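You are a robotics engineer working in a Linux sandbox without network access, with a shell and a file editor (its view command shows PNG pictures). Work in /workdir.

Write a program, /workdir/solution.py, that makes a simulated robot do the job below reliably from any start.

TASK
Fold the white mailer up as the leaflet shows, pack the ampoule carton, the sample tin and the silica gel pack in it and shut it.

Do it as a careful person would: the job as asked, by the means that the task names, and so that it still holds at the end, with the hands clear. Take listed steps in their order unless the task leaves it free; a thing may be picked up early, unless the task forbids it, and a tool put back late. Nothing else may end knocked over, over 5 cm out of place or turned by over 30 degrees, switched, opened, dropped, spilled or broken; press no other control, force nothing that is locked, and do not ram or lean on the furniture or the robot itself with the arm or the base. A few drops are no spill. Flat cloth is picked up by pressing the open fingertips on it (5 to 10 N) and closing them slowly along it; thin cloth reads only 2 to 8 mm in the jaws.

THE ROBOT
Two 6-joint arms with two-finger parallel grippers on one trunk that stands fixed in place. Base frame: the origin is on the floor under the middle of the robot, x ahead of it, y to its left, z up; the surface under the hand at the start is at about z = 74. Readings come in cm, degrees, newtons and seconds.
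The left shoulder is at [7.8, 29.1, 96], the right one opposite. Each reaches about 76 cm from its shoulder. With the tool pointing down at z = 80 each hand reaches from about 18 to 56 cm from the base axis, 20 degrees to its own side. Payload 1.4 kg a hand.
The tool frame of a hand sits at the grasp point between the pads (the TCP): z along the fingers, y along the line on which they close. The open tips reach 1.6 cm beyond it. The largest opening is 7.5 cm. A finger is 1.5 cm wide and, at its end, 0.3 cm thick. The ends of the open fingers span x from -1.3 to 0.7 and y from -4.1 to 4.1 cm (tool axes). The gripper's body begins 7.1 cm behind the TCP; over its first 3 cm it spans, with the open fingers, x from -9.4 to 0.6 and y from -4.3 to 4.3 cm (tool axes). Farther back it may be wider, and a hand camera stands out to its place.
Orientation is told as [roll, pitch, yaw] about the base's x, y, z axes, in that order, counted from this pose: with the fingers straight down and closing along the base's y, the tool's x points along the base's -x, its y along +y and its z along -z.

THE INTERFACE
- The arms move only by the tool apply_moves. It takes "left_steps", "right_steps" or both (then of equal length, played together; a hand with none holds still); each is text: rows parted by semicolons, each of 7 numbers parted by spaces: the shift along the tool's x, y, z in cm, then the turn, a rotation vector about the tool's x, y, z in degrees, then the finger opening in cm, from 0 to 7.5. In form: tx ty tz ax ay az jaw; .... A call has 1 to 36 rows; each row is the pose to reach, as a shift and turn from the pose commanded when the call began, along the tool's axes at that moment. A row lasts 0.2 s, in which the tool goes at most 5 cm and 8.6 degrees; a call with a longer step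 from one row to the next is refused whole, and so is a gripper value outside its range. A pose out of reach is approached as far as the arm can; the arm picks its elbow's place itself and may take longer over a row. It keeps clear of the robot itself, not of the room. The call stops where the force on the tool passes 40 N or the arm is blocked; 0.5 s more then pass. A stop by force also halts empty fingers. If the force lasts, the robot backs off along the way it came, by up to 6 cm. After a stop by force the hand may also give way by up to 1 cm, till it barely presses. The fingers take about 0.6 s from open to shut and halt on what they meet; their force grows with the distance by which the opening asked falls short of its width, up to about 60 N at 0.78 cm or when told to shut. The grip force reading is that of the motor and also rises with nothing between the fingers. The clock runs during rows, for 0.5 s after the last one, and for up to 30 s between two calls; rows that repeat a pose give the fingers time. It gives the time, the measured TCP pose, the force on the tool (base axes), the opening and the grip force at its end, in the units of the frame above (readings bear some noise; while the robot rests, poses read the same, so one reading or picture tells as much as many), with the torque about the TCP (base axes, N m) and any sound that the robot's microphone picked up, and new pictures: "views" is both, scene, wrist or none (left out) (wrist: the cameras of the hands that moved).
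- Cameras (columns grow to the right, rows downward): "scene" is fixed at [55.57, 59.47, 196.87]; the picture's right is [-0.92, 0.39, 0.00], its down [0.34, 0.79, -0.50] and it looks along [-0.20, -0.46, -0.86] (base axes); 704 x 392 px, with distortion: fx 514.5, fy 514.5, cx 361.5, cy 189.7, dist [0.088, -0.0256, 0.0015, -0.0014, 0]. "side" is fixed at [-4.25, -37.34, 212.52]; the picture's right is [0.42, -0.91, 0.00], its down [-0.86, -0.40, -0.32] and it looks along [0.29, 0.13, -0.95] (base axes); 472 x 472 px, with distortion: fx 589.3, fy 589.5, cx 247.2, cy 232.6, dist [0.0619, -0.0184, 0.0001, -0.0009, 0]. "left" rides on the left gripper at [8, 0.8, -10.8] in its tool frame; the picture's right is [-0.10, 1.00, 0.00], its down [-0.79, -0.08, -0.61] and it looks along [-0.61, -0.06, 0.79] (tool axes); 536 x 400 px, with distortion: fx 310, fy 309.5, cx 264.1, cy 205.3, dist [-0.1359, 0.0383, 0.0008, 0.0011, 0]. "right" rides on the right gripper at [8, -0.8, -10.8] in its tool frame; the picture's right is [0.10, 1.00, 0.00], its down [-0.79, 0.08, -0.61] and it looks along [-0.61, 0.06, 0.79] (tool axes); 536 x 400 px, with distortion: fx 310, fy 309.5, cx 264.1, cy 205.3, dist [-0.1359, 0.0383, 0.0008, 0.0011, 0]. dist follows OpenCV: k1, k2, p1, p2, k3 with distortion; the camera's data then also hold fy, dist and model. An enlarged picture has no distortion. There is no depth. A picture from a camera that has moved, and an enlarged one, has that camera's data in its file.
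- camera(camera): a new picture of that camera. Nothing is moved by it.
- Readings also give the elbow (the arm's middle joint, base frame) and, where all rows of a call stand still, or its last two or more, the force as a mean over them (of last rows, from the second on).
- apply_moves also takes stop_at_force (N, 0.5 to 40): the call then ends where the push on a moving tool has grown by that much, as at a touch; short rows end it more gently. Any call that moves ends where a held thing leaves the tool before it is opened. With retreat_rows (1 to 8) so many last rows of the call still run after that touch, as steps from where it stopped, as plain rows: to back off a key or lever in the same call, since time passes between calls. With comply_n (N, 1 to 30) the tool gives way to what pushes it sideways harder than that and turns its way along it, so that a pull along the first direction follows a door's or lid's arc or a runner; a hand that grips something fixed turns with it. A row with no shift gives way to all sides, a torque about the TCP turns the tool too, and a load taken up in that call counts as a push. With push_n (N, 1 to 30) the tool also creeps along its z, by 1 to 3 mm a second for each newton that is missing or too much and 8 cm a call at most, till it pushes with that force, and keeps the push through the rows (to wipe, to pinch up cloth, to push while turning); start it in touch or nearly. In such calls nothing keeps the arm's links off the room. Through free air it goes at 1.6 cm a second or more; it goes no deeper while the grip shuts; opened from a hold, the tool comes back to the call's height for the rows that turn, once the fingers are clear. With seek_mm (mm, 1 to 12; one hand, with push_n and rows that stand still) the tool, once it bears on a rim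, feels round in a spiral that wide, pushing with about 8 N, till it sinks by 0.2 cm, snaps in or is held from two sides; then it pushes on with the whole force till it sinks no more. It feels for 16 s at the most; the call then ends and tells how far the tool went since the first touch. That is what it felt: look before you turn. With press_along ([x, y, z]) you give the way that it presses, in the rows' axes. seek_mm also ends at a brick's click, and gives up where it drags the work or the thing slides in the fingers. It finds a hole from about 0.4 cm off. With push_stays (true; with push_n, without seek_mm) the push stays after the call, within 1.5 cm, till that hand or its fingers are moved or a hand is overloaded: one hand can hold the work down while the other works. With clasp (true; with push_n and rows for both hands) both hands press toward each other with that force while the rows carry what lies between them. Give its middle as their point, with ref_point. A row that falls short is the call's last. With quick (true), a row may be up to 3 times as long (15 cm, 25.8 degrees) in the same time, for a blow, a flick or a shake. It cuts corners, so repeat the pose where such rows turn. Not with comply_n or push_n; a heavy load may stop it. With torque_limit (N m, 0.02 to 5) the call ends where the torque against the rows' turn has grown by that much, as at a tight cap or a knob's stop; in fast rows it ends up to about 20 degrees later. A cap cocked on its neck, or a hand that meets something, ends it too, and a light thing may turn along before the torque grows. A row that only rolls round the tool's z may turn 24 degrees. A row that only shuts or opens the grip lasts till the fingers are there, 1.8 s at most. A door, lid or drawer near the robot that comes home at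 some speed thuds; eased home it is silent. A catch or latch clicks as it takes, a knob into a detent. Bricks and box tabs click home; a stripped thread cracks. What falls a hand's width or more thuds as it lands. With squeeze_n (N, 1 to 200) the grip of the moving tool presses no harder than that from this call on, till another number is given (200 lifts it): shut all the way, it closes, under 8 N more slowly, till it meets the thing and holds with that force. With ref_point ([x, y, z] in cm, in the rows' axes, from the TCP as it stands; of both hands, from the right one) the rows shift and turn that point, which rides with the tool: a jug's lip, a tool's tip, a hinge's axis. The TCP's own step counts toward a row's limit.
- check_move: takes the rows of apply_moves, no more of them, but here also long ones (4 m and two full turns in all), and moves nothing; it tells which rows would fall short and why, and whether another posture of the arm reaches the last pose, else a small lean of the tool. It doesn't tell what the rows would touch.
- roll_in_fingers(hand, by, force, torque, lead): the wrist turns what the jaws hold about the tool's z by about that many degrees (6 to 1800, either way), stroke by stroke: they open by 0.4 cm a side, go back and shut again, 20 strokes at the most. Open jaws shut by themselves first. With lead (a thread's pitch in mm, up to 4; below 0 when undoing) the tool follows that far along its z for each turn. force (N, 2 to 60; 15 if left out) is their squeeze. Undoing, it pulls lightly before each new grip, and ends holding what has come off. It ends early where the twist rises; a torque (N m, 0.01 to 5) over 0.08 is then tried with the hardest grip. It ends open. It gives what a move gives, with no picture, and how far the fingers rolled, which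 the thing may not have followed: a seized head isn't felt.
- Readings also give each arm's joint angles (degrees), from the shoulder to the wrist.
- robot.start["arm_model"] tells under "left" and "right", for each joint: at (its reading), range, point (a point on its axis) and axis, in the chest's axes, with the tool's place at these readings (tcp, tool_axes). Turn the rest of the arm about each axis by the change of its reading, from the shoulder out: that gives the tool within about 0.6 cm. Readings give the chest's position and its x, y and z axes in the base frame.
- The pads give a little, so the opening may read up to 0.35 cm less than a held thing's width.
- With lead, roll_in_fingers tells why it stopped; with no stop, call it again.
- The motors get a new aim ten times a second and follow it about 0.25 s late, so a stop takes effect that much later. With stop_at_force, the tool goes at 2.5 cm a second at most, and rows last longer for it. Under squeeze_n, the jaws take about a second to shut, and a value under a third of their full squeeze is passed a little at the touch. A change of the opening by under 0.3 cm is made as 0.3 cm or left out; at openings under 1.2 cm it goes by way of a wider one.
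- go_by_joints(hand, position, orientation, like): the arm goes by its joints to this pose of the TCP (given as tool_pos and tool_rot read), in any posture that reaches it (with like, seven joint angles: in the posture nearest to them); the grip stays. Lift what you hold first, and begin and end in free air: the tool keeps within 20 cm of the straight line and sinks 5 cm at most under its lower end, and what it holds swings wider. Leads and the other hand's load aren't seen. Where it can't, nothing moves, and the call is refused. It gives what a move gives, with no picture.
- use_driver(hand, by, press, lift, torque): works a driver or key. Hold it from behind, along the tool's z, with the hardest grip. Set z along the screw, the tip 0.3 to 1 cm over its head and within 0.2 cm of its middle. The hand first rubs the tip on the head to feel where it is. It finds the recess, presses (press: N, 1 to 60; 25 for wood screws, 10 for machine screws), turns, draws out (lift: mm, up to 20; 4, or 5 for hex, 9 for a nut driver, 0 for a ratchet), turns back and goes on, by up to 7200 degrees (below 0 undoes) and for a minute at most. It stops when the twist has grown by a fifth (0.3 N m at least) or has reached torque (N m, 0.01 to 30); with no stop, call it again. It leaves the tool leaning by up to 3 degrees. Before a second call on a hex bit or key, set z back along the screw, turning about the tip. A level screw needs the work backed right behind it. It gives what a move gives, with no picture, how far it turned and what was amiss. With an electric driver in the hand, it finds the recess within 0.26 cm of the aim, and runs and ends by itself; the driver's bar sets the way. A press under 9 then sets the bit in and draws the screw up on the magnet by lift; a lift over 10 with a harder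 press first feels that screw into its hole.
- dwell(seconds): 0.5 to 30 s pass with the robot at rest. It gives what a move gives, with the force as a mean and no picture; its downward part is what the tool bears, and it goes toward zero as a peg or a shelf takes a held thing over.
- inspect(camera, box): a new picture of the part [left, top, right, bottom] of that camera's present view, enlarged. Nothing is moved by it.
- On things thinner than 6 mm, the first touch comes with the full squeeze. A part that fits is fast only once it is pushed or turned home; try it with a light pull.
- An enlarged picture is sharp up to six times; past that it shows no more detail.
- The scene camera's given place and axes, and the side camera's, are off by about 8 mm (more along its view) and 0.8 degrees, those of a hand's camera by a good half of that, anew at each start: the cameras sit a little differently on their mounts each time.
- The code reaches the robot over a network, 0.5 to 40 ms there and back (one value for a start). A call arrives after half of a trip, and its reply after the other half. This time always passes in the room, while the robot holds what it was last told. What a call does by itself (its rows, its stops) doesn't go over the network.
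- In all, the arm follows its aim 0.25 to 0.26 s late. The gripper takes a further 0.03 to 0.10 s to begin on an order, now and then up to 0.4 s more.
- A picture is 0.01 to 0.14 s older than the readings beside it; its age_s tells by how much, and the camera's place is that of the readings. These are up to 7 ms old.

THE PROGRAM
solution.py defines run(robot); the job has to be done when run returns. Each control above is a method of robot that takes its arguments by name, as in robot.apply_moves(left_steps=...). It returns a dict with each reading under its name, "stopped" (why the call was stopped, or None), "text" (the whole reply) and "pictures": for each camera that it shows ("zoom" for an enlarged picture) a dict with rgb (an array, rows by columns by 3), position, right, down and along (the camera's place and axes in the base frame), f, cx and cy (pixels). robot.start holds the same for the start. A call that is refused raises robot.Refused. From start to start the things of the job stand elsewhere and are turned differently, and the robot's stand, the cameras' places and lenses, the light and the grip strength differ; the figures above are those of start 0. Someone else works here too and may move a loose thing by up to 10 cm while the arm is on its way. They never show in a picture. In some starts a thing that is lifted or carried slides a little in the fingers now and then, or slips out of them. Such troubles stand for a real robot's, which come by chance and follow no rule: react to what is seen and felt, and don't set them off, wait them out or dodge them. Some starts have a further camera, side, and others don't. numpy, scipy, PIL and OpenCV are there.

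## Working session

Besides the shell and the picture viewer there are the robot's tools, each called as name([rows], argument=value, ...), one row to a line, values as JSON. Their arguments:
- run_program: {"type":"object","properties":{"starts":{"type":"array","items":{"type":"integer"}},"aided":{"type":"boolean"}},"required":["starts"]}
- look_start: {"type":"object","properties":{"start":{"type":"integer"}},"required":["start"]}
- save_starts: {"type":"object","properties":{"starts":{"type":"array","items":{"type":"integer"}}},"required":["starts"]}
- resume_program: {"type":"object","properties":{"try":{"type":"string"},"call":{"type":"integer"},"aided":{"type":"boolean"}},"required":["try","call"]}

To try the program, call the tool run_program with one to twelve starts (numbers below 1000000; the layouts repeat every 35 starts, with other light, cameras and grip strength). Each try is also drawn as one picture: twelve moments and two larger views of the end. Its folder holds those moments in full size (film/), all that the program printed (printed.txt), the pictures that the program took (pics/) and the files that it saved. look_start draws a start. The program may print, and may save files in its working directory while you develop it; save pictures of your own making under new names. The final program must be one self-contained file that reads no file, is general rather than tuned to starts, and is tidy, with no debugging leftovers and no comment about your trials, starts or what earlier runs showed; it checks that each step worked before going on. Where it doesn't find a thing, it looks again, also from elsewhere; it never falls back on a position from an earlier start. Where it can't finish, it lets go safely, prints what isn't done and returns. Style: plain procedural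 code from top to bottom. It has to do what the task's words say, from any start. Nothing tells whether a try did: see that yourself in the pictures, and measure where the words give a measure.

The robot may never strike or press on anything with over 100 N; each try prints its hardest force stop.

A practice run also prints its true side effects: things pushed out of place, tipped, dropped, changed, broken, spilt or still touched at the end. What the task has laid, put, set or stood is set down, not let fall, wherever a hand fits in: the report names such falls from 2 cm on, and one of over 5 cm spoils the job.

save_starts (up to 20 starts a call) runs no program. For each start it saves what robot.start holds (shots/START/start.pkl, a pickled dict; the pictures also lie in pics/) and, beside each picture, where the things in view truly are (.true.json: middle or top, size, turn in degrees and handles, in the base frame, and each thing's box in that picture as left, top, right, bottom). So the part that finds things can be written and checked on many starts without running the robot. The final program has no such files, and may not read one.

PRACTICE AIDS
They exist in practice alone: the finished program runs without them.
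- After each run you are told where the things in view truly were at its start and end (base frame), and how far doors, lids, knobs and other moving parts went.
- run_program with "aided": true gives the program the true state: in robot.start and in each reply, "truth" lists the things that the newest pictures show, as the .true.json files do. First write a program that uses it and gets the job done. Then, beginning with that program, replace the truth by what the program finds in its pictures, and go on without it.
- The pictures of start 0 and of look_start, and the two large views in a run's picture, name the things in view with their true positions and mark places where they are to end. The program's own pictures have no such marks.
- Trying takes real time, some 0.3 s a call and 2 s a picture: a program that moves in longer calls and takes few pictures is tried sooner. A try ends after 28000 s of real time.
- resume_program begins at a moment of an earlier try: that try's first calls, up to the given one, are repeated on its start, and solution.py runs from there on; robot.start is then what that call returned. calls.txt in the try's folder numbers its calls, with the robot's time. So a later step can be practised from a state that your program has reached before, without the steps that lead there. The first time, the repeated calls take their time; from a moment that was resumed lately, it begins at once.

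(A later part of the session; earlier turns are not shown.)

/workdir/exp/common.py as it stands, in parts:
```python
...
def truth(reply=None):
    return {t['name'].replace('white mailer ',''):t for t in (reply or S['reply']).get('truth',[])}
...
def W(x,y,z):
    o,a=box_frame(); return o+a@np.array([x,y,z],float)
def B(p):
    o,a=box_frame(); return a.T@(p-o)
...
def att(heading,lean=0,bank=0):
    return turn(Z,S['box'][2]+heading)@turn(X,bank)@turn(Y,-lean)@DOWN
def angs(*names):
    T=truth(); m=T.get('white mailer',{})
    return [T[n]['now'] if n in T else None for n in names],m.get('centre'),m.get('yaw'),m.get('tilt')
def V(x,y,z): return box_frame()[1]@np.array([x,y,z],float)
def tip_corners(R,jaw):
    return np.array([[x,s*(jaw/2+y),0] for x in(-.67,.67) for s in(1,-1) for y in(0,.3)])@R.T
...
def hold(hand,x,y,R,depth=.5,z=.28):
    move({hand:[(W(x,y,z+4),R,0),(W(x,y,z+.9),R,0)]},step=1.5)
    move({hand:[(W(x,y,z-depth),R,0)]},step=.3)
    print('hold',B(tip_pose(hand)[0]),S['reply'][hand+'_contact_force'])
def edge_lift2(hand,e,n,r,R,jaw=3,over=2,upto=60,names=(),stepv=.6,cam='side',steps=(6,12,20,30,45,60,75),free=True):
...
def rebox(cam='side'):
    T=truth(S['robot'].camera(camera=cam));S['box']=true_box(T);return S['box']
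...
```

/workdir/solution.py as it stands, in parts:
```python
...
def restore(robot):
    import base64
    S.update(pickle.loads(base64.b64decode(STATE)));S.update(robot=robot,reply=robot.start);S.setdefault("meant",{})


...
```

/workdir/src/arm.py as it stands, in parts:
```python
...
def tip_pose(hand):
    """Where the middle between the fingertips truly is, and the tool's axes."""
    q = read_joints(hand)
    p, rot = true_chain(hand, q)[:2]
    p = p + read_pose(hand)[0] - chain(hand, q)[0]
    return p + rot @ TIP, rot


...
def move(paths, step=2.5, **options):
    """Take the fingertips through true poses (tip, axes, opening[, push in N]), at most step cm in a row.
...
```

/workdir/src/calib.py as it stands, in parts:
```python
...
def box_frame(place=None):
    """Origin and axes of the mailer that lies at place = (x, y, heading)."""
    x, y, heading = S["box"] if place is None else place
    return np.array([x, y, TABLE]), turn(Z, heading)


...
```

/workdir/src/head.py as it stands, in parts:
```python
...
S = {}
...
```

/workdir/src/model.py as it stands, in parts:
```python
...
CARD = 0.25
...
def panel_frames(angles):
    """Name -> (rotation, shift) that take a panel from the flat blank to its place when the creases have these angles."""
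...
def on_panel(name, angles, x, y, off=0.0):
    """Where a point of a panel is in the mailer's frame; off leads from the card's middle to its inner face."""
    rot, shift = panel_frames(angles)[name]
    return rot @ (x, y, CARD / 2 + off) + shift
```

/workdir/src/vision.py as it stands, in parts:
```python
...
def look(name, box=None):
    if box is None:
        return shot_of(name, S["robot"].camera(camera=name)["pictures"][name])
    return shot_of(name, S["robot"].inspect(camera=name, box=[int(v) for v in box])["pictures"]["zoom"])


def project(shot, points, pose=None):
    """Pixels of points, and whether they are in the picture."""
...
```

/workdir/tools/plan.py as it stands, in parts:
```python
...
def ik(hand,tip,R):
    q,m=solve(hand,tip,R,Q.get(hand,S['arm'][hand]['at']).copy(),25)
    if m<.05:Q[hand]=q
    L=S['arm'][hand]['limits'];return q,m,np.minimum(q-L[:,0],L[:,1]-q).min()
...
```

```bash
cd /workdir; cat src/head.py src/model.py src/arm.py
```

```text
"""Fold the white mailer, pack the carton, the tin and the gel pack in it and shut it.

Lengths are in cm and angles in degrees unless a name says otherwise."""
import cv2
import numpy as np
from scipy.ndimage import map_coordinates
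from scipy.optimize import least_squares
from scipy.spatial.transform import Rotation

HANDS = ("left", "right")
S = {}


class Trouble(Exception):
    """A step did not work and cannot be made good."""


def turn(axis, degrees):
    """The rotation about a unit axis."""
    x, y, z = axis
    k = np.array([[0, -z, y], [z, 0, -x], [-y, x, 0.0]])
    a = np.radians(degrees)
    return np.eye(3) + np.sin(a) * k + (1 - np.cos(a)) * (k @ k)


def from_vector(degrees):
    size = np.linalg.norm(degrees)
    return turn(np.asarray(degrees) / size, size) if size > 1e-12 else np.eye(3)


def to_vector(rot):
    return np.degrees(Rotation.from_matrix(rot).as_rotvec())


def unit(v):
    v = np.asarray(v, float)
    return v / np.linalg.norm(v, axis=-1, keepdims=True)


def wrap(degrees):
    return (degrees + 180) % 360 - 180


def cross(a, b):
    return a[..., [1, 2, 0]] * b[..., [2, 0, 1]] - a[..., [2, 0, 1]] * b[..., [1, 2, 0]]


X, Y, Z = np.eye(3)
# ---------------------------------------------------------------- the mailer's shape
TABLE = 74.0
CARD = 0.25


def mirrored(outline):
    return [(-x, y) for x, y in outline]


def flipped(outline):
    return [(x, -y) for x, y in outline]


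def make_panels():
    """Name -> (parent, point on the crease, crease direction, outline), all as on the flat blank.

    x runs to the mailer's right and y toward its lid. A positive angle folds a panel up."""
    ear = [(9.0, 6.15), (14.2, 6.25), (14.55, 6.65), (14.55, 10.6), (12.05, 12.0), (9.0, 12.25)]
    wall = [(9.32, -6.05), (15.83, -6.05), (15.83, 6.05), (9.32, 6.05)]
    top = [(15.83, -5.7), (16.5, -5.7), (16.5, 5.7), (15.83, 5.7)]
    inner = [(16.5, -5.68), (22.92, -5.37), (22.92, 5.37), (16.5, 5.68)]
    wing = [(8.21, 12.65), (9.8, 13.1), (11.2, 14.1), (12.6, 15.7), (13.88, 17.7), (13.88, 21.45), (8.21, 23.4)]
    tuck = [(7.83, 23.84), (7.83, 27.8), (7.25, 29.1), (5.9, 29.7)]
    notch = [(1.0, -12.42), (0.7, -11.7), (0.0, -11.42), (-0.7, -11.7), (-1.0, -12.42)]
    panels = {
        "base": (None, (0, 0), (1, 0), [(-9.32, -5.9), (9.32, -5.9), (9.32, 5.9), (-9.32, 5.9)]),
        "front": ("base", (0, -5.9), (-1, 0), [(-9.0, -12.42), (-9.0, -5.9), (9.0, -5.9), (9.0, -12.42)] + notch),
        "back": ("base", (0, 5.9), (1, 0), [(-9.0, 5.9), (9.0, 5.9), (9.0, 12.4), (-9.0, 12.4)]),
        "lid": ("back", (0, 12.4), (1, 0), [(-8.21, 12.4), (8.21, 12.4), (8.21, 23.84), (-8.21, 23.84)]),
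        "tuck": ("lid", (0, 23.84), (1, 0), tuck + mirrored(tuck)[::-1]),
    }
    for name, s in (("R", 1), ("L", -1)):
        side = list if s > 0 else mirrored
        panels["front ear " + name] = ("front", (9.0 * s, 0), (0, -s), side(flipped(ear)))
        panels["back ear " + name] = ("back", (9.0 * s, 0), (0, -s), side(ear))
        panels["wall " + name] = ("base", (9.32 * s, 0), (0, -s), side(wall))
        panels["top " + name] = ("wall " + name, (15.83 * s, 0), (0, -s), side(top))
        panels["inner " + name] = ("top " + name, (16.5 * s, 0), (0, -s), side(inner))
        panels["wing " + name] = ("lid", (8.21 * s, 0), (0, -s), side(wing))
    return panels


PANELS = make_panels()


def panel_frames(angles):
    """Name -> (rotation, shift) that take a panel from the flat blank to its place when the creases have these angles."""
    frames = {}
    for name, (parent, point, direction, _) in PANELS.items():
        rot, shift = frames.get(parent, (np.eye(3), np.zeros(3)))
        bend, point = turn((*direction, 0), angles.get(name, 0)), np.array([*point, CARD / 2])
        frames[name] = (rot @ bend, shift + rot @ (point - bend @ point))
    return frames


def on_panel(name, angles, x, y, off=0.0):
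    """Where a point of a panel is in the mailer's frame; off leads from the card's middle to its inner face."""
    rot, shift = panel_frames(angles)[name]
    return rot @ (x, y, CARD / 2 + off) + shift
# ---------------------------------------------------------------- the arms
JOINTS = [0, 1, 3, 4, 5, 6]
DOWN = np.diag([-1.0, 1.0, -1.0])
TIP = np.array([-0.12, 0.0, 1.6])
STIFFNESS = np.array([260, 330, 320, 22, 17, 10.0])  # of the joints, N m per radian
# What is unknown about an arm: joint zeros, sag, base shift, base tilt, camera shift, camera tilt.
ERROR_MEAN = np.r_[np.zeros(6), 0, 0.03, 0.04, 0.55, 0.15, 0, np.zeros(12)]
ERROR_SPREAD = np.r_[0.4, 0.4, 0.4, 2.5, 2.5, 2.5, 0.001, 0.05, 0.08, 0.15, 0.2, 0.001,
                     1.2, 1.2, 0.8, 0.3, 0.4, 0.1, 0.45, 0.45, 0.45, 0.45, 0.45, 0.45]


def from_rpy(rpy):
    return turn(Z, rpy[2]) @ turn(Y, rpy[1]) @ turn(X, rpy[0]) @ DOWN


def to_rpy(rot):
    return Rotation.from_matrix(rot @ DOWN).as_euler("xyz", degrees=True)


def set_up(robot):
    start = robot.start
    chest, axes = np.array(start["chest position"]), np.array(start["chest axes"]).T
    S.update(robot=robot, reply=start, arm={}, error={}, aim={}, jaw={}, meant={})
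    for hand in HANDS:
        m = start["arm_model"][hand]
        S["arm"][hand] = dict(
            at=np.array(m["at"])[JOINTS], limits=np.array(m["range"])[JOINTS],
            points=np.array(m["point"])[JOINTS] @ axes.T + chest, axes=unit(np.array(m["axis"])[JOINTS] @ axes.T),
            tcp=axes @ m["tcp"] + chest, rot=Rotation.from_matrix(axes @ np.array(m["tool_axes"]).T).as_matrix())
        S["error"][hand] = ERROR_MEAN.copy()
        S["aim"][hand] = read_pose(hand)
        S["jaw"][hand] = start[hand + "_width"]


def read_pose(hand):
    return np.array(S["reply"][hand + "_tool_pos"]), from_rpy(S["reply"][hand + "_tool_rot"])


def read_joints(hand):
    return np.array(S["reply"][hand + "_joint angles"])[JOINTS]


def chain(hand, q):
    """The TCP's place and axes, and each joint's place and axis, as the motors would read them."""
    arm = S["arm"][hand]
    rot, shift, points, axes = np.eye(3), np.zeros(3), [], []
    for point, axis, angle in zip(arm["points"], arm["axes"], q - arm["at"]):
        points.append(rot @ point + shift)
        axes.append(rot @ axis)
        rot = rot @ turn(axis, angle)
        shift = points[-1] - rot @ point
    return rot @ arm["tcp"] + shift, rot @ arm["rot"], np.array(points), np.array(axes)


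def weight_torques(hand, q):
    p, rot, points, axes = chain(hand, q)
    middles = [(points[1] + points[2]) / 2, (points[2] + points[3]) / 2, points[4], p + rot @ (-4.4, 0, -10)]
    torques = np.zeros(6)
    for middle, mass, last in zip(middles, (1.3, 1.0, 0.7, 0.8), (2, 3, 4, 6)):
        torques[:last] += (axes[:last] * cross(middle - points[:last], -0.098 * mass * Z)).sum(1)
    return torques


def true_chain(hand, q, error=None, torques=None):
    """Like chain, but where the arm truly is."""
    error = S["error"][hand] if error is None else error
    torques = weight_torques(hand, q) if torques is None else torques
    p, rot, points, axes = chain(hand, q + error[:6] + error[6:12] * torques)
    foot, tilt = S["arm"][hand]["points"][0], from_vector(error[15:18])
    shift = foot + error[12:15] - tilt @ foot
    return tilt @ p + shift, tilt @ rot, points @ tilt.T + shift, axes @ tilt.T


def solve(hand, tip, rot, q, rounds=40):
    """The joint readings that truly bring the fingertips to a pose, and by how much they miss it."""
    limits = S["arm"][hand]["limits"]
    goal = tip - rot @ TIP
    for _ in range(rounds):
        p, now, points, axes = true_chain(hand, q)
        miss = np.r_[goal - p, np.radians(20 * to_vector(rot @ now.T))]
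        if np.linalg.norm(miss) < 0.01:
            break
        jac = np.vstack([cross(axes, p - points).T, 20 * axes.T])
        step = np.degrees(np.linalg.solve(jac.T @ jac + 0.5 * np.eye(6), jac.T @ miss))
        q = np.clip(q + step * min(1, 25 / np.abs(step).max()), limits[:, 0] + 1, limits[:, 1] - 1)
    return q, np.linalg.norm(miss)


def tip_pose(hand):
    """Where the middle between the fingertips truly is, and the tool's axes."""
    q = read_joints(hand)
    p, rot = true_chain(hand, q)[:2]
    p = p + read_pose(hand)[0] - chain(hand, q)[0]
    return p + rot @ TIP, rot


def aimed_pose(hand):
    """The true pose that the arm was last told to take, and the joint readings that go with it."""
    p, rot = S["aim"][hand]
    q = read_joints(hand)
    for _ in range(4):
        now, now_rot, points, axes = chain(hand, q)
        jac = np.vstack([cross(axes, now - points).T, 20 * axes.T])
        miss = np.r_[p - now, np.radians(20 * to_vector(rot @ now_rot.T))]
        q = q + np.degrees(np.linalg.solve(jac.T @ jac + 0.5 * np.eye(6), jac.T @ miss))
    p, rot = true_chain(hand, q)[:2]
    return p + rot @ TIP, rot, q


def send(rows, **options):
    """Play rows of (TCP place, axes, opening) as the motors read them, for one hand or both."""
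    count = len(next(iter(rows.values())))
    for hand in rows:
        S["meant"].pop(hand, None)
    for first in range(0, count, 36):
        steps = {}
        for hand, poses in rows.items():
            p0, rot0 = S["aim"][hand]
            steps[hand + "_steps"] = ";".join(
                " ".join("%.3f" % v for v in (*(rot0.T @ (p - p0)), *to_vector(rot0.T @ rot), np.clip(jaw, 0, 7.5)))
                for p, rot, jaw in poses[first:first + 36])
        S["reply"] = S["robot"].apply_moves(**steps, **options)
        short = [hand for hand in rows if hand + " hand out of reach" in S["reply"]["text"]]
        for hand, poses in rows.items():
            p, rot, S["jaw"][hand] = poses[first:first + 36][-1]
            S["aim"][hand] = read_pose(hand) if S["reply"]["stopped"] or hand in short else (p, rot)
        if S["reply"]["stopped"] or short:
            print("!!", S["reply"]["stopped"], [l for l in S["reply"]["text"].split("\n") if "out of reach" in l])
            return False
    return True


def move(paths, step=2.5, **options):
    """Take the fingertips through true poses (tip, axes, opening[, push in N]), at most step cm in a row.

    paths holds one list of poses for each hand that moves; the lists are played together.
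    A push is made by aiming the soft joints beyond the pose."""
    paths = {hand: [(np.asarray(pose[0], float), *pose[1:], np.zeros(3))[:4] for pose in path] for hand, path in paths.items()}
    last = {hand: meant_pose(hand) for hand in paths}
    joints = {hand: aimed_pose(hand)[2] for hand in paths}
    rows = {hand: [] for hand in paths}
    for i in range(max(map(len, paths.values()))):
        goals = {hand: path[min(i, len(path) - 1)] for hand, path in paths.items()}
        turns = {hand: to_vector(goals[hand][1] @ last[hand][1].T) for hand in paths}
        count = max(max(np.linalg.norm(goals[hand][0] - last[hand][0]) / step,
                        np.linalg.norm(goals[hand][3] - last[hand][3]) / 5,
                        np.linalg.norm(turns[hand]) / min(7.0, 3 + 2.5 * step), 1) for hand in paths)
        count = int(np.ceil(count - 1e-6))
        for hand in paths:
            (p0, rot0, jaw0, push0), (p1, _, jaw1, push1) = last[hand], goals[hand]
            for t in np.arange(1, count + 1) / count:
                tip = p0 + t * (p1 - p0)
                q, miss = solve(hand, tip, from_vector(t * turns[hand]) @ rot0, joints[hand])
                if miss > 1.0:
                    raise Trouble("the %s hand cannot reach %s" % (hand, np.round(p1, 1)))
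                joints[hand] = q
                points, axes = chain(hand, q)[2:]
                give = np.degrees(cross(axes, (tip - points) / 100) @ (push0 + t * (push1 - push0)) / STIFFNESS)
                rows[hand].append((*chain(hand, q + give)[:2], jaw0 + t * (jaw1 - jaw0)))
        last = goals
    done = send(rows, **options)
    if done:
        S["meant"].update(last)
    return done


def meant_pose(hand):
    """The last pose of the last path, or else the pose that the arm aims at."""
    return S["meant"].get(hand) or (*aimed_pose(hand)[:2], S["jaw"][hand], np.zeros(3))


def swing(hand, tip, rot, jaw=None, **options):
    """Go through free air by turning all joints evenly."""
    q0 = aimed_pose(hand)[2]
    q1, miss = solve(hand, np.asarray(tip, float), rot, q0)
    if miss > 1.0:
        raise Trouble("the %s hand cannot reach %s" % (hand, np.round(tip, 1)))
    jaw = S["jaw"][hand] if jaw is None else jaw
    for count in range(2, 200):
        poses = [S["aim"][hand]] + [chain(hand, q0 + t * (q1 - q0))[:2] for t in np.arange(1, count + 1) / count]
        if all(np.linalg.norm(b[0] - a[0]) < 4.5 and np.linalg.norm(to_vector(b[1] @ a[1].T)) < 8
               for a, b in zip(poses, poses[1:])):
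            break
    return send({hand: [(p, r, jaw) for p, r in poses[1:]]}, **options)
```

```bash
cd /workdir; cat src/vision.py src/calib.py exp/common.py build.py
```

```text
# ---------------------------------------------------------------- pictures
def camera_axes(picture):
    return np.column_stack([picture["right"], picture["down"], picture["along"]])


def shot_of(name, picture):
    """A picture together with what is needed to work out later where its camera truly was."""
    shot = dict(name=name, rgb=picture["rgb"], f=np.array([picture["f"], picture.get("fy", picture["f"])]),
                middle=np.array([picture["cx"], picture["cy"]]), dist=np.array(picture.get("dist", np.zeros(5))),
                given=(np.array(picture["position"]), Rotation.from_matrix(camera_axes(picture)).as_matrix()))
    if name in HANDS:
        shot.update(q=read_joints(name), jaw=S["reply"][name + "_width"])
        shot["torques"] = weight_torques(name, shot["q"])
        p, rot = chain(name, shot["q"])[:2]
        shot["mount"] = (rot.T @ (shot["given"][0] - p), rot.T @ shot["given"][1])
    shot["pose"] = camera_pose(shot)
    return shot


def camera_pose(shot, error=None):
    name = shot["name"]
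    if name in HANDS:
        error = S["error"][name] if error is None else error
        p, rot = true_chain(name, shot["q"], error, shot["torques"])[:2]
        return p + rot @ (shot["mount"][0] + error[18:21]), rot @ from_vector(error[21:24]) @ shot["mount"][1]
    error = S["error"].get(name, np.zeros(6)) if error is None else error
    return shot["given"][0] + error[:3], from_vector(error[3:]) @ shot["given"][1]


def look(name, box=None):
    if box is None:
        return shot_of(name, S["robot"].camera(camera=name)["pictures"][name])
    return shot_of(name, S["robot"].inspect(camera=name, box=[int(v) for v in box])["pictures"]["zoom"])


def project(shot, points, pose=None):
    """Pixels of points, and whether they are in the picture."""
    p, rot = shot["pose"] if pose is None else pose
    local = (points - p) @ rot
    xy = local[..., :2] / np.maximum(local[..., 2:], 1e-3)
    x, y = xy[..., 0], xy[..., 1]
    r = np.minimum(x * x + y * y, 3.0)
    k1, k2, p1, p2, k3 = shot["dist"]
    gain = 1 + r * (k1 + r * (k2 + r * k3))
    pixels = np.stack([x * gain + 2 * p1 * x * y + p2 * (r + 2 * x * x),
                       y * gain + 2 * p2 * x * y + p1 * (r + 2 * y * y)], -1) * shot["f"] + shot["middle"]
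    height, width = shot["rgb"].shape[:2]
    inside = ((r < 2.0) & (local[..., 2] > 1) & (pixels[..., 0] > 2) & (pixels[..., 0] < width - 3)
              & (pixels[..., 1] > 2) & (pixels[..., 1] < height - 3))
    return pixels, inside


def nudged(pose, change):
    return pose[0] + change[:3], from_vector(change[3:6]) @ pose[1]


def sample(image, pixels):
    return map_coordinates(image, [pixels[..., 1], pixels[..., 0]], order=1, mode="nearest")


def fingertips_in(shot):
    """Pixels of the two open fingertips in a hand's own picture, or None where they don't stand out."""
    grey = cv2.GaussianBlur(shot["rgb"].max(2).astype(np.float32), (0, 0), 0.7)
    found = []
    for side in (-1, 1):
        corner = np.array([0.52, side * (shot["jaw"] / 2 + 0.17), 1.6])
        u, v = project(shot, corner, shot["mount"])[0].astype(int)
        patch = cv2.resize(grey[v - 35:v + 50, u - 40:u + 40], None, fx=4, fy=4, interpolation=cv2.INTER_LINEAR)
        dark, light = np.percentile(patch, 4), np.percentile(patch, 55)
        _, labels, stats, _ = cv2.connectedComponentsWithStats((patch < (dark + light) / 2).astype(np.uint8))
        low = np.bincount(labels[-1], minlength=2)[1:]
        if light < 1.8 * dark + 15 or low.max() == 0:
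            return None
        rows, columns = np.nonzero(labels == 1 + low.argmax())
        top = rows.min()
        if top < 4 or (rows == top + 24).sum() > 70:
            return None
        found.append([u - 40 + (columns[rows <= top + 10].mean() - 1.5) / 4, v - 35 + (top - 1.0) / 4])
    return np.array(found)
# ---------------------------------------------------------------- the flat blank as a calibration target
def on_blank(x, y):
    return any(cv2.pointPolygonTest(np.array(panel[3], np.float32), (float(x), float(y)), False) >= 0
               for panel in PANELS.values())


def make_outline():
    """Points on the flat blank's rim and slots, with the direction that leads off the card."""
    points, outward = [], []
    for panel in PANELS.values():
        corners = np.array(panel[3])
        for a, b in zip(corners, np.roll(corners, -1, 0)):
            count = max(1, int(np.linalg.norm(b - a) / 0.5))
            normal = unit([b[1] - a[1], a[0] - b[0]])
            for p in a + np.outer((np.arange(count) + 0.5) / count, b - a):
                by_tab = abs(p[0]) > 22.8 and 1.9 < abs(p[1]) < 4.4
                for n in (normal, -normal):
                    if not (by_tab or on_blank(*(p + 0.1 * n)) or on_blank(*(p + 0.8 * n))):
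                        points.append([*p, CARD])
                        outward.append([*n, 0])
    for sx in (1, -1):
        for sy in (1, -1):
            for y in (2.3, 2.8, 3.4, 4.0):
                points += [[8.75 * sx + 0.24 * e, sy * y, CARD] for e in (1, -1)]
                outward += [[-e, 0, 0] for e in (1, -1)]
            points += [[8.75 * sx, sy * y, CARD] for y in (1.9, 4.4)]
            outward += [[0, sy * e, 0] for e in (1, -1)]
    return np.array(points), np.array(outward, float)


OUTLINE, OUTWARD = make_outline()


def box_frame(place=None):
    """Origin and axes of the mailer that lies at place = (x, y, heading)."""
    x, y, heading = S["box"] if place is None else place
    return np.array([x, y, TABLE]), turn(Z, heading)


def sight_blank(shot, radii):
    """Fit the camera's pose to the flat blank's outline. Adds the pose in the blank's frame to the shot."""
    image = cv2.GaussianBlur(shot["rgb"].astype(np.float32), (0, 0), 0.7)
    origin, axes = box_frame()
    start = (axes.T @ (shot["pose"][0] - origin), axes.T @ shot["pose"][1])
    bright = np.percentile(image[..., 0], 80)
    change = np.zeros(6)
    for radius in radii:
        pose = nudged(start, change)
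        pixels, inside = project(shot, OUTLINE, pose)
        along = unit(project(shot, OUTLINE + 0.01 * cross(OUTWARD, Z), pose)[0] - pixels + 1e-9)
        normal = project(shot, OUTLINE + 0.01 * OUTWARD, pose)[0] - pixels + 1e-9
        normal = unit(normal - along * (normal * along).sum(1, keepdims=True) + 1e-12)
        offsets = np.arange(-radius - 2, radius + 2.1, 0.5)
        lines = pixels[:, None] + offsets[None, :, None] * normal[:, None]
        blue, red = sample(image[..., 2], lines), sample(image[..., 0], lines)
        drop = (blue[:, 2:-6] - blue[:, 6:-2]) * (red[:, 8:] > 0.45 * bright) * (blue[:, :-8] > 0.68 * red[:, :-8])
        offsets = offsets[4:-4]
        best = np.clip((drop * (1 - 0.5 * (offsets / radius) ** 2)).argmax(1), 1, len(offsets) - 2)
        a, b, c = (drop[np.arange(len(best)), best + k] for k in (-1, 0, 1))
        found = offsets[best] + 0.5 * np.clip(0.5 * (a - c) / np.minimum(a - 2 * b + c, -1e-6), -1, 1)
        use = inside & (b > 0.08 * bright)
        if use.sum() < 40:
            return False
        jac = np.column_stack([((project(shot, OUTLINE, nudged(start, change + 1e-3 * e))[0] - pixels) * normal).sum(1)
                               for e in np.eye(6)])[use] / 1e-3
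        prior = np.diag(1 / np.array([1, 1, 1, 3.5, 3.5, 3.5]) ** 2) * (radius / 6) ** 2 * (9 if radius > 10 else 1)
        step = np.zeros(6)
        for _ in range(6):
            weight = 1 / (1 + ((found[use] - jac @ step) / (radius / 6)) ** 2)
            step = np.linalg.solve(jac.T @ (jac * weight[:, None]) + prior, jac.T @ (weight * found[use]) - prior @ change)
        change = change + step
    good = np.abs(found[use] - jac @ step) < 1
    if good.sum() < 50 or good.mean() < 0.7:
        return False
    spread = np.linalg.inv(jac[good].T @ jac[good] / 1.5 ** 2 + 1e-6 * np.eye(6))
    spread += np.diag(np.array([0.05, 0.05, 0.04, 0.1, 0.1, 0.1]) ** 2)
    shot.update(sighted=nudged(start, change), weight=np.linalg.cholesky(np.linalg.inv(spread)).T, lay=len(S["lays"]) - 1)
    return True


def calibrate():
    """Find the arms' and cameras' errors and the places where the blank lay from all sightings of it."""
    shots = S["sightings"]
    names = [*HANDS, "scene"]
    mean = np.r_[ERROR_MEAN, ERROR_MEAN, np.zeros(6)]
    spread = np.r_[ERROR_SPREAD, ERROR_SPREAD, 0.8, 0.8, 1.0, 0.7, 0.7, 0.7]
    parts = dict(zip(names, (slice(0, 24), slice(24, 48), slice(48, 54))))

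    def shot_misfit(shot, values):
        error = values[parts[shot["name"]]]
        origin, axes = box_frame(values[54 + 3 * shot["lay"]:57 + 3 * shot["lay"]])
        p, rot = camera_pose(shot, error)
        off = np.r_[axes.T @ (p - origin) - shot["sighted"][0], to_vector(axes.T @ rot @ shot["sighted"][1].T)]
        misfit = shot["weight"] @ off
        if shot.get("tips") is not None:
            mount = (shot["mount"][0] + error[18:21], from_vector(error[21:24]) @ shot["mount"][1])
            corners = np.array([[0.52, side * (shot["jaw"] / 2 + 0.17), 1.6] for side in (-1, 1)])
            misfit = np.r_[misfit, (project(shot, corners, mount)[0] - shot["tips"]).ravel() / 1.5]
        return misfit

    values = np.r_[S["error"]["left"], S["error"]["right"], S["error"].get("scene", np.zeros(6)), np.ravel(S["lays"])]
    prior = np.diag(np.r_[1 / spread ** 2, np.full(len(values) - 54, 1e-4)])
    centre = np.r_[mean, values[54:]]
    for count in range(6):
        normal, gradient = prior.copy(), prior @ (values - centre)
        for shot in shots:
            misfit = shot_misfit(shot, values)
            used = [*range(54)[parts[shot["name"]]], *range(54 + 3 * shot["lay"], 57 + 3 * shot["lay"])]
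            jac = np.zeros((len(misfit), len(values)))
            for i in used:
                jac[:, i] = (shot_misfit(shot, values + 1e-4 * (np.arange(len(values)) == i)) - misfit) / 1e-4
            shot["misfit"] = np.sqrt(np.mean(misfit ** 2))
            weight = 1 / (1 + (shot["misfit"] / 2.5) ** 2) if count > 1 else 1
            normal += weight * jac.T @ jac
            gradient += weight * jac.T @ misfit
        values = values - np.linalg.solve(normal, gradient)
    S["error"] = {name: values[parts[name]] for name in names}
    S["lays"] = list(values[54:].reshape(-1, 3))
    S["box"] = S["lays"][-1].copy()
import pickle, time
np.set_printoptions(precision=2, suppress=True, linewidth=160)
def truth(reply=None):
    return {t['name'].replace('white mailer ',''):t for t in (reply or S['reply']).get('truth',[])}
def true_box(T):
    m=T['white mailer'];c=np.array(m['centre']);a0=m['yaw'];es=[0];ws=[20]
    for k,t in T.items():
        if 'outer wall' in k:
            d=np.array(t['pivot'])-c; sg=1 if 'right' in k else -1
            es.append(wrap(np.degrees(np.arctan2(sg*d[1],sg*d[0]))-a0));ws.append(d@d)
    return np.r_[c[:2],a0+np.average(es,weights=ws)]
def report(tag,cam=None):
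    r=S['robot'].camera(camera=cam) if cam else S['reply']
    T=truth(r); m=T.get('white mailer',{})
    print('#',tag,'t',S['reply']['time'],m.get('centre'),m.get('yaw'),m.get('tilt'),{k:round(t['now']) for k,t in T.items() if abs(t.get('now',0))>0.6})
    return T
def W(x,y,z):
    o,a=box_frame(); return o+a@np.array([x,y,z],float)
def B(p):
    o,a=box_frame(); return a.T@(p-o)
def hands(tag=''):
    for h in HANDS:
        p,r=tip_pose(h);print('  ',tag,h,'tip',B(p),'aim',B(aimed_pose(h)[0]),'F',S['reply'][h+'_contact_force'],'w',S['reply'][h+'_width'],S['reply']['stopped'] or '')
def extra():
    for l in S['reply']['text'].split('\n'):
        if not l.startswith(('left_','right_','time','chest','head','left joints','right joints')): print('   >>',l)
def save_state(name):
    pickle.dump({k:v for k,v in S.items() if k not in('robot','sightings','reply')},open(name+'.pkl','wb'))
def quick_calibration():
    S['box']=true_box(truth());S['lays']=[S['box'].copy()];S['sightings']=[]
    c=np.r_[S['box'][:2],TABLE]
    for hand,s in (('left',1),('right',-1)):
        other=HANDS[s>0]
        swing(other,[26,-s*28,92],from_rpy([0,0,0]))
        for k,(roll,pitch,yaw,z) in enumerate([(0,0,-30,88),(20,-10,-70,82),(-20,-30,-40,80),(-10,15,-80,84),(10,10,10,81),(15,-25,20,84)]):
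            R=from_rpy([s*roll,pitch,s*yaw]);d=R@np.array([-.35,0,.93]);cam=R@np.array([8,0,-12.4])
            p=c-cam-d*(74-z-cam[2])/d[2];p[2]=z;p[0]=max(p[0],26)
            try: swing(hand,p,R,7.5,views='wrist')
            except Trouble as e: print(e);continue
            sh=shot_of(hand,S['reply']['pictures'][hand]);sh['tips']=fingertips_in(sh)
            ok=sight_blank(sh,[40,40,30,20,20,12,8,5,3,3,3])
            if ok:S['sightings'].append(sh)
            else: print('not sighted',hand,k)
    swing('right',[26,-28,92],from_rpy([0,0,0]))
    sh=look('scene')
    if sight_blank(sh,[12,12,8,5,3,3]):S['sightings'].append(sh)
    b=S['box'].copy();calibrate()
    print('true',b,'fit',S['box'],np.array([s['misfit'] for s in S['sightings']]),[s.get('tips') is not None for s in S['sightings']])
    for k,v in S['error'].items():print(k,v)
def att(heading,lean=0,bank=0):
    return turn(Z,S['box'][2]+heading)@turn(X,bank)@turn(Y,-lean)@DOWN
def angs(*names):
    T=truth(); m=T.get('white mailer',{})
    return [T[n]['now'] if n in T else None for n in names],m.get('centre'),m.get('yaw'),m.get('tilt')
def V(x,y,z): return box_frame()[1]@np.array([x,y,z],float)
def tip_corners(R,jaw):
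    return np.array([[x,s*(jaw/2+y),0] for x in(-.67,.67) for s in(1,-1) for y in(0,.3)])@R.T
def edge_lift(hand,e,n,r,R,jaw=3,N=4,upto=60,names=(),stepv=.6,cam='side'):
    C=tip_corners(R,jaw);low=C[C[:,2]<C[:,2].min()+.3];off=-Z*C[:,2].min()-n*(low@n).max()
    p=W(*e,0)+off
    move({hand:[(p-1.0*n+4*Z,R,jaw)]});move({hand:[(p-1.0*n+.8*Z,R,jaw),(p-1.0*n-.15*Z,R,jaw),(p-1.0*n-.15*Z,R,jaw)]},step=.7)
    z0=tip_pose(hand)[0][2]-p[2];print('z0 %.2f'%z0,S['reply'][hand+'_contact_force']);p=p+z0*Z
    move({hand:[(p-1.0*n-.1*Z,R,jaw),(p-.12*Z,R,jaw,3*n),(p-.12*Z,R,jaw,(N+3)*n),(p-.12*Z,R,jaw,(N+3)*n)]},step=.4);report('at edge',cam)
    def at(a):
        a=np.radians(a);return (p+r*(1-np.cos(a))*n+r*np.sin(a)*Z,R,jaw,N*np.cos(a)*n)
    print('   0',n@(tip_pose(hand)[0]-p),tip_pose(hand)[0][2]-p[2],S['reply'][hand+'_contact_force'])
    a0=0
    for a1 in [a for a in (6,15,30,45,60,75) if a<=upto]:
        move({hand:[at(a) for a in np.linspace(a0,a1,4)[1:]]},step=stepv);a0=a1
        d=tip_pose(hand)[0]-at(a1)[0]
        print('  ',a1,'%.2f %.2f'%(n@d,d[2]),S['reply'][hand+'_contact_force'],angs(*names))
    q=at(a0)[0]
    move({hand:[(q+1.5*Z-n,R,jaw),(q+3*Z-3*n,R,jaw)]},step=1);report('free',cam)
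    return p
def hold(hand,x,y,R,depth=.5,z=.28):
    move({hand:[(W(x,y,z+4),R,0),(W(x,y,z+.9),R,0)]},step=1.5)
    move({hand:[(W(x,y,z-depth),R,0)]},step=.3)
    print('hold',B(tip_pose(hand)[0]),S['reply'][hand+'_contact_force'])
def edge_lift2(hand,e,n,r,R,jaw=3,over=2,upto=60,names=(),stepv=.6,cam='side',steps=(6,12,20,30,45,60,75),free=True):
    C=tip_corners(R,jaw);low=C[C[:,2]<C[:,2].min()+.3];off=-Z*C[:,2].min()-n*(low@n).max()
    p=W(*e,0)+off
    move({hand:[(p-.8*n+4*Z,R,jaw),(p-.8*n+1*Z,R,jaw)]});move({hand:[(p-.8*n-.2*Z,R,jaw)]},step=.3)
    z0=tip_pose(hand)[0][2]-p[2];print('z0 %.2f'%z0,S['reply'][hand+'_contact_force']);p=p+z0*Z
    move({hand:[(p-.8*n-.05*Z,R,jaw),(p+over*n+.0*Z,R,jaw)]},step=.4);report('at edge',cam)
    def at(a):
        a=np.radians(a);return (p+(r*(1-np.cos(a))+over*np.cos(a))*n+r*np.sin(a)*Z,R,jaw)
    d=tip_pose(hand)[0]-p
    print('   0','%.2f %.2f'%(n@d,d[2]),S['reply'][hand+'_contact_force'])
    a0=0
    for a1 in [a for a in steps if a<=upto]:
        move({hand:[at(a) for a in np.linspace(a0,a1,3)[1:]]},step=stepv);a0=a1
        d=tip_pose(hand)[0]-p
        print('  ',a1,'%.2f %.2f'%(n@d,d[2]),S['reply'][hand+'_contact_force'],angs(*names))
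    q=at(a0)[0]
    if free: move({hand:[(q+1.5*Z-n,R,jaw),(q+3*Z-3*n,R,jaw)]},step=1);report('free',cam)
    return p
def resync(hand):
    p,r=read_pose(hand);S['reply']=S['robot'].go_by_joints(hand=hand,position=[float(v) for v in p],orientation=[float(v) for v in to_rpy(r)]);S['aim'][hand]=(p,r);S['meant'].pop(hand,None)
def rebox(cam='side'):
    T=truth(S['robot'].camera(camera=cam));S['box']=true_box(T);return S['box']
def drag(goal,N=5,span=10.5):
    b=S['box'];da=wrap(goal[2]-b[2]);c0=np.r_[b[:2],TABLE+.28];c1=np.r_[goal[:2],TABLE+.28]
    R={h:from_rpy([0,-12,-s*20]) for h,s in(('left',1),('right',-1))}
    def at(t,dz): return {h:(c0+t*(c1-c0)+turn(Z,da*(t-.5))@Y*s*span+dz*Z,R[h],0) for h,s in(('left',1),('right',-1))}
    def go(L,**k): return move({h:[p[h] for p in L] for h in HANDS},**k)
    go([at(0,8),at(0,.8)]);go([at(0,-.1)],step=.3)
    p0={h:tip_pose(h)[0] for h in HANDS}
    go([at(t,-.1) for t in np.r_[0,0,np.linspace(0,1,7),1,1]],step=.7,push_n=N,press_along=[float(v) for v in S['aim']['left'][1].T@-Z])
    p1={h:tip_pose(h)[0] for h in HANDS};F=[S['reply'][h+'_contact_force'] for h in HANDS]
    go([at(1,4)])
    for h in HANDS:resync(h)
    ang=lambda p:np.degrees(np.arctan2(*(p['left']-p['right'])[1::-1]))
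    b=b.copy();rebox()
    print('drag want',goal-b,'got',S['box']-b,'tips',(p1['left']+p1['right']-p0['left']-p0['right'])[:2]/2,ang(p1)-ang(p0),F)
import sys,pickle,base64
# build.py exp/file.py [state.pkl]   or   build.py final
parts=open('src/ORDER').read().split()
txt='\n\n'.join(open(f'src/{p}.py').read() for p in parts)
if sys.argv[1]=='final': txt+='\n\n'+open('src/main.py').read()
else:
    txt+='\n\n'+open('exp/common.py').read()
    if len(sys.argv)>2:
        txt+='\nSTATE=%r\ndef restore(robot):\n    import base64\n    S.update(pickle.loads(base64.b64decode(STATE)));S.update(robot=robot,reply=robot.start);S.setdefault("meant",{})\n'%base64.b64encode(open(sys.argv[2],'rb').read())
    txt+='\n\n'+open(sys.argv[1]).read()
open('solution.py','w').write(txt)
compile(txt,'solution.py','exec')
```

```bash
cd /workdir; cat tools/plan.py tools/shape.py tools/env.py tools/mont.py exp/e7.py exp/e8.py; ls runs runs/024_start5 runs/024_start5/film pics start0/pics; cat src/ORDER
```

```text
exec(open('/workdir/tools/env.py').read());exec(open('/workdir/tools/shape.py').read())
from scipy.optimize import minimize
load('/workdir/runs/024_start5/s1.pkl');S['error']={h:ERROR_MEAN.copy() for h in HANDS};S['box']=np.array([38.5,0,-90.])
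def _pts(poly,g=.8):
    P=np.array(poly,float);o=[]
    for a,b in zip(P,np.roll(P,-1,0)):
        n=max(1,int(np.linalg.norm(b-a)/.5));o+=list(a+np.outer(np.arange(n)/n,b-a))
    for x in np.arange(P[:,0].min()+.4,P[:,0].max(),g):
        for y in np.arange(P[:,1].min()+.4,P[:,1].max(),g):
            if cv2.pointPolygonTest(P.astype('f4'),(x,y),False)>0:o.append([x,y])
    return np.c_[np.array(o),np.full(len(o),CARD/2)]
PP={n:_pts(p[3]) for n,p in PANELS.items()}
def cloud(angles,skip=()):
    o,a=box_frame();F=panel_frames(angles);ns=[n for n in PP if n not in skip]
    return np.vstack([(PP[n]@F[n][0].T+F[n][1])@a.T+o for n in ns]),np.concatenate([[n]*len(PP[n]) for n in ns])
_H={}
def hulls(jaw):
    jaw=round(jaw,1)
    if jaw not in _H:
        P=hand_pieces(jaw);P['wrist']=boxpts((-8.4,-.4),(-4,4),(-15,-27))
        _H[jaw]={n:(v-TIP,np.unique(ConvexHull(v-TIP).equations.round(4),axis=0)) for n,v in P.items()}
    return _H[jaw]
def verts(tip,R,jaw): return np.vstack([v for v,_ in hulls(jaw).values()])@R.T+tip
def handcloud(tip,R,jaw):
    o=[]
    for v,_ in hulls(jaw).values():
        i,j=np.triu_indices(len(v),1);k=slice(None,None,1+len(i)//60);o+=[v,(v[i[k]]+v[j[k]])/2]
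    return np.vstack(o)@R.T+tip
Q={}
def ik(hand,tip,R):
    q,m=solve(hand,tip,R,Q.get(hand,S['arm'][hand]['at']).copy(),25)
    if m<.05:Q[hand]=q
    L=S['arm'][hand]['limits'];return q,m,np.minimum(q-L[:,0],L[:,1]-q).min()
def score(hand,tip,R,jaw,cl,other=None,slope=.22,cap=1.5,doik=True):
    """worst slack in cm and what causes it"""
    pts,names=cl;loc=(pts-tip)@R;near=np.abs(loc+[0,0,12]).max(1)<17;loc=loc[near];nm=names[near];out=[(3,'free')]
    d=np.minimum(np.linalg.norm(loc-[0,jaw/2,0],axis=1),np.linalg.norm(loc+[0,jaw/2,0],axis=1))
    keep=d>2;loc,nm,d=loc[keep],nm[keep],d[keep];need=np.minimum(slope*(d-1.5),cap)
    if len(loc):
        for n,(v,E) in hulls(jaw).items():
            s=((loc@E[:,:3].T+E[:,3]).max(1)-.12-need)*cap/np.maximum(need,.5);i=s.argmin();out.append((s[i],n+':'+nm[i]))
    Vv=verts(tip,R,jaw);far=np.linalg.norm(Vv-tip,axis=1)>7
    out.append(((Vv[far,2]-TABLE-1.5).min(),'table'));low=Vv[:,2]<93
    if low.any():out.append((Vv[low,0].min()-17,'shelf'))
    if other is not None:
        lo=(handcloud(*other)-tip)@R
        out.append((min((lo@E[:,:3].T+E[:,3]).max(1).min() for v,E in hulls(jaw).values())-2,'other'))
        out.append((np.linalg.norm(tip+R@[-4.8,0,-17]-other[0]-other[1]@[-4.8,0,-17])-17.5,'wrists'))
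    if doik:
        q,m,mg=ik(hand,tip,R);out.append(((mg-10)/6-3*m,'ik'))
    return min(out)
def search(hand,frames,starts,n=1,show=2,**k):
    """frames: (tip or f(R)->tip, jaw, cloud, other); attitudes: n keyframes, linear between"""
    T=np.linspace(0,n-1,len(frames));res=[]
    def atts(v):
        v=v.reshape(n,3);return [[np.interp(t,range(n),v[:,i]) for i in range(3)] for t in T]
    def ev(v):
        return [score(hand,f[0](att(*a)) if callable(f[0]) else f[0],att(*a),*f[1:],**k) for f,a in zip(frames,atts(v))]
    def cost(v):
        s=np.array([e[0] for e in ev(v)]);return np.log(np.exp(-3*np.minimum(s,1.5)).sum())/3+.002*np.abs(np.diff(v.reshape(n,3),axis=0)).sum()
    for s in starts:
        v=np.array(s,float).ravel();v=np.tile(v,n) if len(v)==3 else v
        r=minimize(cost,v,method='Nelder-Mead',options=dict(initial_simplex=np.vstack([v,v+14*np.eye(len(v))]),maxfev=90*n,xatol=1,fatol=.02));res.append((r.fun,r.x))
    for f,v in sorted(res,key=lambda r:r[0])[:show]:print('%.2f'%f,v.reshape(n,3).round().tolist(),' '.join('%.1f(%s)'%e for e in ev(v)))
def check(hand,frames,A,**k):
    print(' '.join('%.1f(%s)'%score(hand,f[0],att(*a),*f[1:],**k) for f,a in zip(frames,A)))
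# hand and arm shape as convex pieces (tool frame, origin at TCP), distances by point sampling / GJK-like
from scipy.spatial import ConvexHull
def boxpts(x,y,z): return np.array([[a,b,c] for a in x for b in y for c in z],float)
def hand_pieces(jaw):
    out={}
    for s in(1,-1):
        j=jaw/2
        sec=lambda d,x0,t:boxpts((x0,.55),(s*j,s*(j+t)),(1.6-d,))
        out['f%d'%s]=np.vstack([sec(0,-.8,.3),sec(2.5,-3.05,.8)])
        out['g%d'%s]=np.vstack([sec(2.5,-3.05,.8),sec(6.7,-6.8,2.7 if jaw<3 else max(.8,2.7-(jaw-3)*.3)),sec(8.7,-7.8,max(.6,3.2-j*.7))])
    out['body']=np.vstack([boxpts((-9.4,.6),(-4.3,4.3),(-7.1,-10.1))])
    c=np.linspace(0,2*np.pi,10,endpoint=False)
    ring=lambda r,z,x=-4.4:np.c_[x+r*np.cos(c),r*np.sin(c),np.full(10,z)]
    out['motor']=np.vstack([ring(3.5,-10),ring(3.5,-19.5)])
    out['stalk']=boxpts((0,7),(-1,1),(-11,-13))
    out['cam']=boxpts((6.3,10.9),(-2.6,2.6),(-9.5,-14))
    return out
def gjk(A,B):
    """distance between the hulls of two point sets (0 if they overlap)"""
    v=A[0]-B[0];W=[v]
    for _ in range(30):
        w=A[np.argmin(A@v)]-B[np.argmax(B@v)]
        if v@v-v@w<1e-3*np.sqrt(v@v)+1e-9:break
        W=np.array([*W,w]);best=None
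        n=len(W)
        for m in range(1<<(n-1),1<<n):
            P=W[[i for i in range(n) if m>>i&1]]
            if len(P)==1:l=np.ones(1)
            else:
                E=P[1:]-P[0];t=np.linalg.solve(E@E.T+1e-12*np.eye(len(E)),-E@P[0]);l=np.r_[1-t.sum(),t]
            if (l>=-1e-9).all():
                u=l@P
                if best is None or u@u<best[0]@best[0]-1e-12:best=(u,P)
        v,W=best
        if v@v<1e-6 or len(W)==4:return 0.
    return np.sqrt(v@v)
import sys,pickle
sys.path.insert(0,'/workdir')
parts=open('/workdir/src/ORDER').read().split()
exec('\n\n'.join(open(f'/workdir/src/{p}.py').read() for p in parts)+'\n'+open('/workdir/exp/common.py').read())
def load(path='/workdir/runs/010_start5/s1.pkl'):
    S.update(pickle.load(open(path,'rb')))
import sys,glob
from PIL import Image,ImageDraw
# usage: mont.py out cols cellw files...
out,cols,w=sys.argv[1],int(sys.argv[2]),int(sys.argv[3]); fs=sys.argv[4:]
ims=[Image.open(f).convert('RGB') for f in fs]
ims=[m.resize((w,int(m.height*w/m.width)),Image.LANCZOS) for m in ims]
rows=[ims[i:i+cols] for i in range(0,len(ims),cols)]
H=[max(m.height for m in r) for r in rows]
W=Image.new('RGB',(w*cols,sum(H)));y=0;k=0
for r,h in zip(rows,H):
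    for i,m in enumerate(r):
        ImageDraw.Draw(m).text((3,3),fs[k].split('/')[-1],fill=(255,255,0));k+=1
        W.paste(m,(i*w,y))
    y+=h
W.save(out)
def run(robot):
    restore(robot)
    hold('left',-3,0,att(10,35))
    N=('right outer wall','right wall top','right inner wall')
    edge_lift2('right',(23.3,0),V(-1,0,0),8,att(90,0,12),over=2.5,names=N,upto=45,steps=(12,45))
    R=att(90,0,40)
    def arc(a,r): a=np.radians(a);return W(9.7+r*np.cos(a)+.3*np.sin(a),0,.15+r*np.sin(a)-.3*np.cos(a))
    move({'right':[(W(26,0,8),R,0),(W(25,0,.6),R,0),(W(21.8,0,.6),R,0)]},step=1.5);report('under','side')
    def go(a0,a1,f):
        move({'right':[(arc(a,f(a)),R,0) for a in np.linspace(a0,a1,int(abs(a1-a0)/5)+2)]},step=1)
        print(a1,B(tip_pose('right')[0]),S['reply']['right_contact_force'],angs(*N))
    f=lambda a:np.interp(a,[0,20,60],[12,11.5,10])
    go(5,20,f);go(20,40,f);go(40,60,f);go(60,10,f);report('free','side')
    f=lambda a:np.interp(a,[0,20,60],[10,8,5.3])
    go(10,60,f);go(60,90,f);report('90','side');go(90,30,f);report('free','side')
    robot.dwell(seconds=20);report('later','side')
    go(30,120,f);report('120','side');go(120,45,f);report('free','side')
    go(45,140,f);report('140','side');go(140,60,f);report('free','side')
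    robot.dwell(seconds=20);report('later','side')
def run(robot):
    restore(robot)
    swing('left',[28,28,92],from_rpy([0,0,0]))
    h='right';s=1
    for N,step,lean,bank,jaw in((6,.2,10,0,0),(6,.7,10,0,0),(6,2,10,0,0),(15,.7,10,0,0),(6,.7,0,0,0),(6,.7,30,0,0),(6,.7,10,20,3),(6,.7,10,-20,3),(2,.7,10,0,0),(6,.7,-10,0,0)):
        b=rebox();R=att(110,lean,bank);p=np.array([38,-4-3*s,74.28])-Z*tip_corners(R,jaw)[:,2].min()
        move({h:[(p+4*Z,R,jaw),(p+.6*Z,R,jaw)]});move({h:[(p-.1*Z,R,jaw)]},step=.3)
        p0=tip_pose(h)[0];b=rebox()
        move({h:[(p-.1*Z+t*6*s*Y,R,jaw) for t in(0,0,0,1,1)]},step=step,push_n=N,press_along=[float(v) for v in S['aim'][h][1].T@-Z])
        f1=S['reply'][h+'_contact_force'];p1=tip_pose(h)[0];b1=rebox()
        move({h:[(meant_pose(h)[0]+4*Z,*meant_pose(h)[1:3])]});resync(h)
        print(N,step,lean,bank,jaw,f1,'tip',p1-p0,'moved',b1-b);s=-s
pics:

runs:
003_start7
004_start7
005_start19
006_start19
007_start19
007_start5
008_start19
009_start19
010_start5
011_start5
012_start5
013_start5
014_start5
015_start5
016_start5
017_start5
018_start5
019_start5
020_start5
021_start5
022_start5
023_start5
024_start5
025_start5

runs/024_start5:
calls.txt
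film
film.png
pics
printed.txt
s1.pkl
solution.py

runs/024_start5/film:
00_29s.png
01_36s.png
02_45s.png
03_45s.png
04_50s.png
05_56s.png
06_62s.png
07_67s.png
08_73s.png
09_73s.png
10_78s.png
11_81s.png

start0/pics:
000_left.json
000_left.png
000_right.json
000_right.png
000_scene.json
000_scene.png
000_side.json
000_side.png
head model arm vision calib
```

View /workdir/start0/pics/000_scene.png

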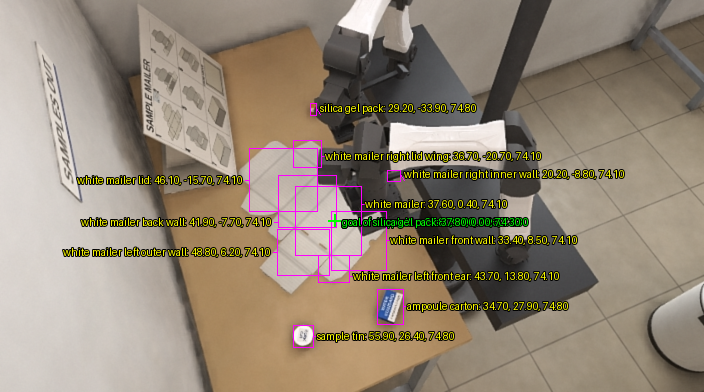

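```bash
cd /workdir; cat >> exp/common.py <<'E'
def contact(name,angles,x,y,R,jaw=0,face=-1,finger=0):
    rot=box_frame()[1]@panel_frames(angles)[name][0];n=rot[:,2]*face
    C=tip_corners(R,jaw)
    if finger: C=C[(C@R[:,1])*finger>0];off=-R[:,1]*finger*jaw/2;C=C+off
    else: off=0
    return W(*on_panel(name,angles,x,y,face*CARD/2))+off-n*(C@n).min()
def line(hand,tag,*names):
    print('  ',tag,B(tip_pose(hand)[0]),S['reply'][hand+'_contact_force'],*angs(*names))
def snap(tag,cams=('scene','side')):
    for c in cams:
        r=S['robot'].camera(camera=c);cv2.imwrite('v_%s_%s.png'%(tag,c),r['pictures'][c]['rgb'][...,::-1])
        if c=='side':
            T=truth(r); m=T.get('white mailer',{})
            print('#',tag,'t',S['reply']['time'],m.get('centre'),m.get('yaw'),m.get('tilt'),{k:round(t['now']) for k,t in T.items() if abs(t.get('now',0))>0.6})
def zoom(tag,c=(0,2,4),r=20,cams=('scene','side')):
    ims=[]
    for cam in cams:
        key='cam_'+cam
        if key not in S: S[key]=look(cam)
        sh=S[key];P=W(*c);u=project(sh,P)[0];k=r*sh['f'][0]/np.linalg.norm(P-sh['pose'][0])
        h,w=sh['rgb'].shape[:2]
        rep=S['robot'].inspect(camera=cam,box=[int(max(0,u[0]-k)),int(max(0,u[1]-k)),int(min(w,u[0]+k)),int(min(h,u[1]+k))])
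        im=rep['pictures']['zoom']['rgb'];ims.append(cv2.resize(im,(int(500*im.shape[1]/im.shape[0]),500),interpolation=cv2.INTER_AREA))
    cv2.imwrite('z_%s.png'%tag,np.hstack(ims)[...,::-1])
E
cat > exp/f1.py <<'E'
def run(robot):
    restore(robot)
    move({'right':[(W(14,-8,8),att(135,0,0),7.5)]})
    hold('left',-3,2,att(10,35))
    print(rebox())
    N=('front wall',)
    edge_lift2('right',(6,-12.42),V(0,1,0),6.5,att(180,-10,-5),jaw=7.5,over=2.5,names=N,upto=60,steps=(4,8,12,20,30,45,60),free=False)
    zoom('a')
E
python3 build.py exp/f1.py runs/024_start5/s1.pkl; python3 - <<'E'
exec(open('/workdir/tools/plan.py').read())
R=att(180,-10,-5);print(R, tip_corners(R,7.5))
for h in(180,-180,0):
    print(ik('right',W(6,-8.7,0),att(h,-10,-5)))
E
```

```text
[[-0.02 -1.    0.09]
 [-0.98  0.   -0.17]
 [ 0.17 -0.09 -0.98]] [[-3.73  0.66 -0.44]
 [-4.02  0.66 -0.47]
 [ 3.75  0.66  0.21]
 [ 4.04  0.66  0.24]
 [-3.75 -0.66 -0.21]
 [-4.04 -0.66 -0.24]
 [ 3.73 -0.66  0.44]
 [ 4.02 -0.66  0.47]]
(array([ 54.62,  43.34, 101.14,  40.35,  99.83, -34.5 ]), np.float64(0.0002368096203335304), np.float64(47.65072449971491))
(array([ 54.62,  43.34, 101.14,  40.35,  99.83, -34.5 ]), np.float64(0.00023680962033379411), np.float64(47.65072449971491))
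(array([ 33.27,  29.72, 127.45,  20.93,  78.89, 117.  ]), np.float64(2.4397452104057513), np.float64(1.0))
```

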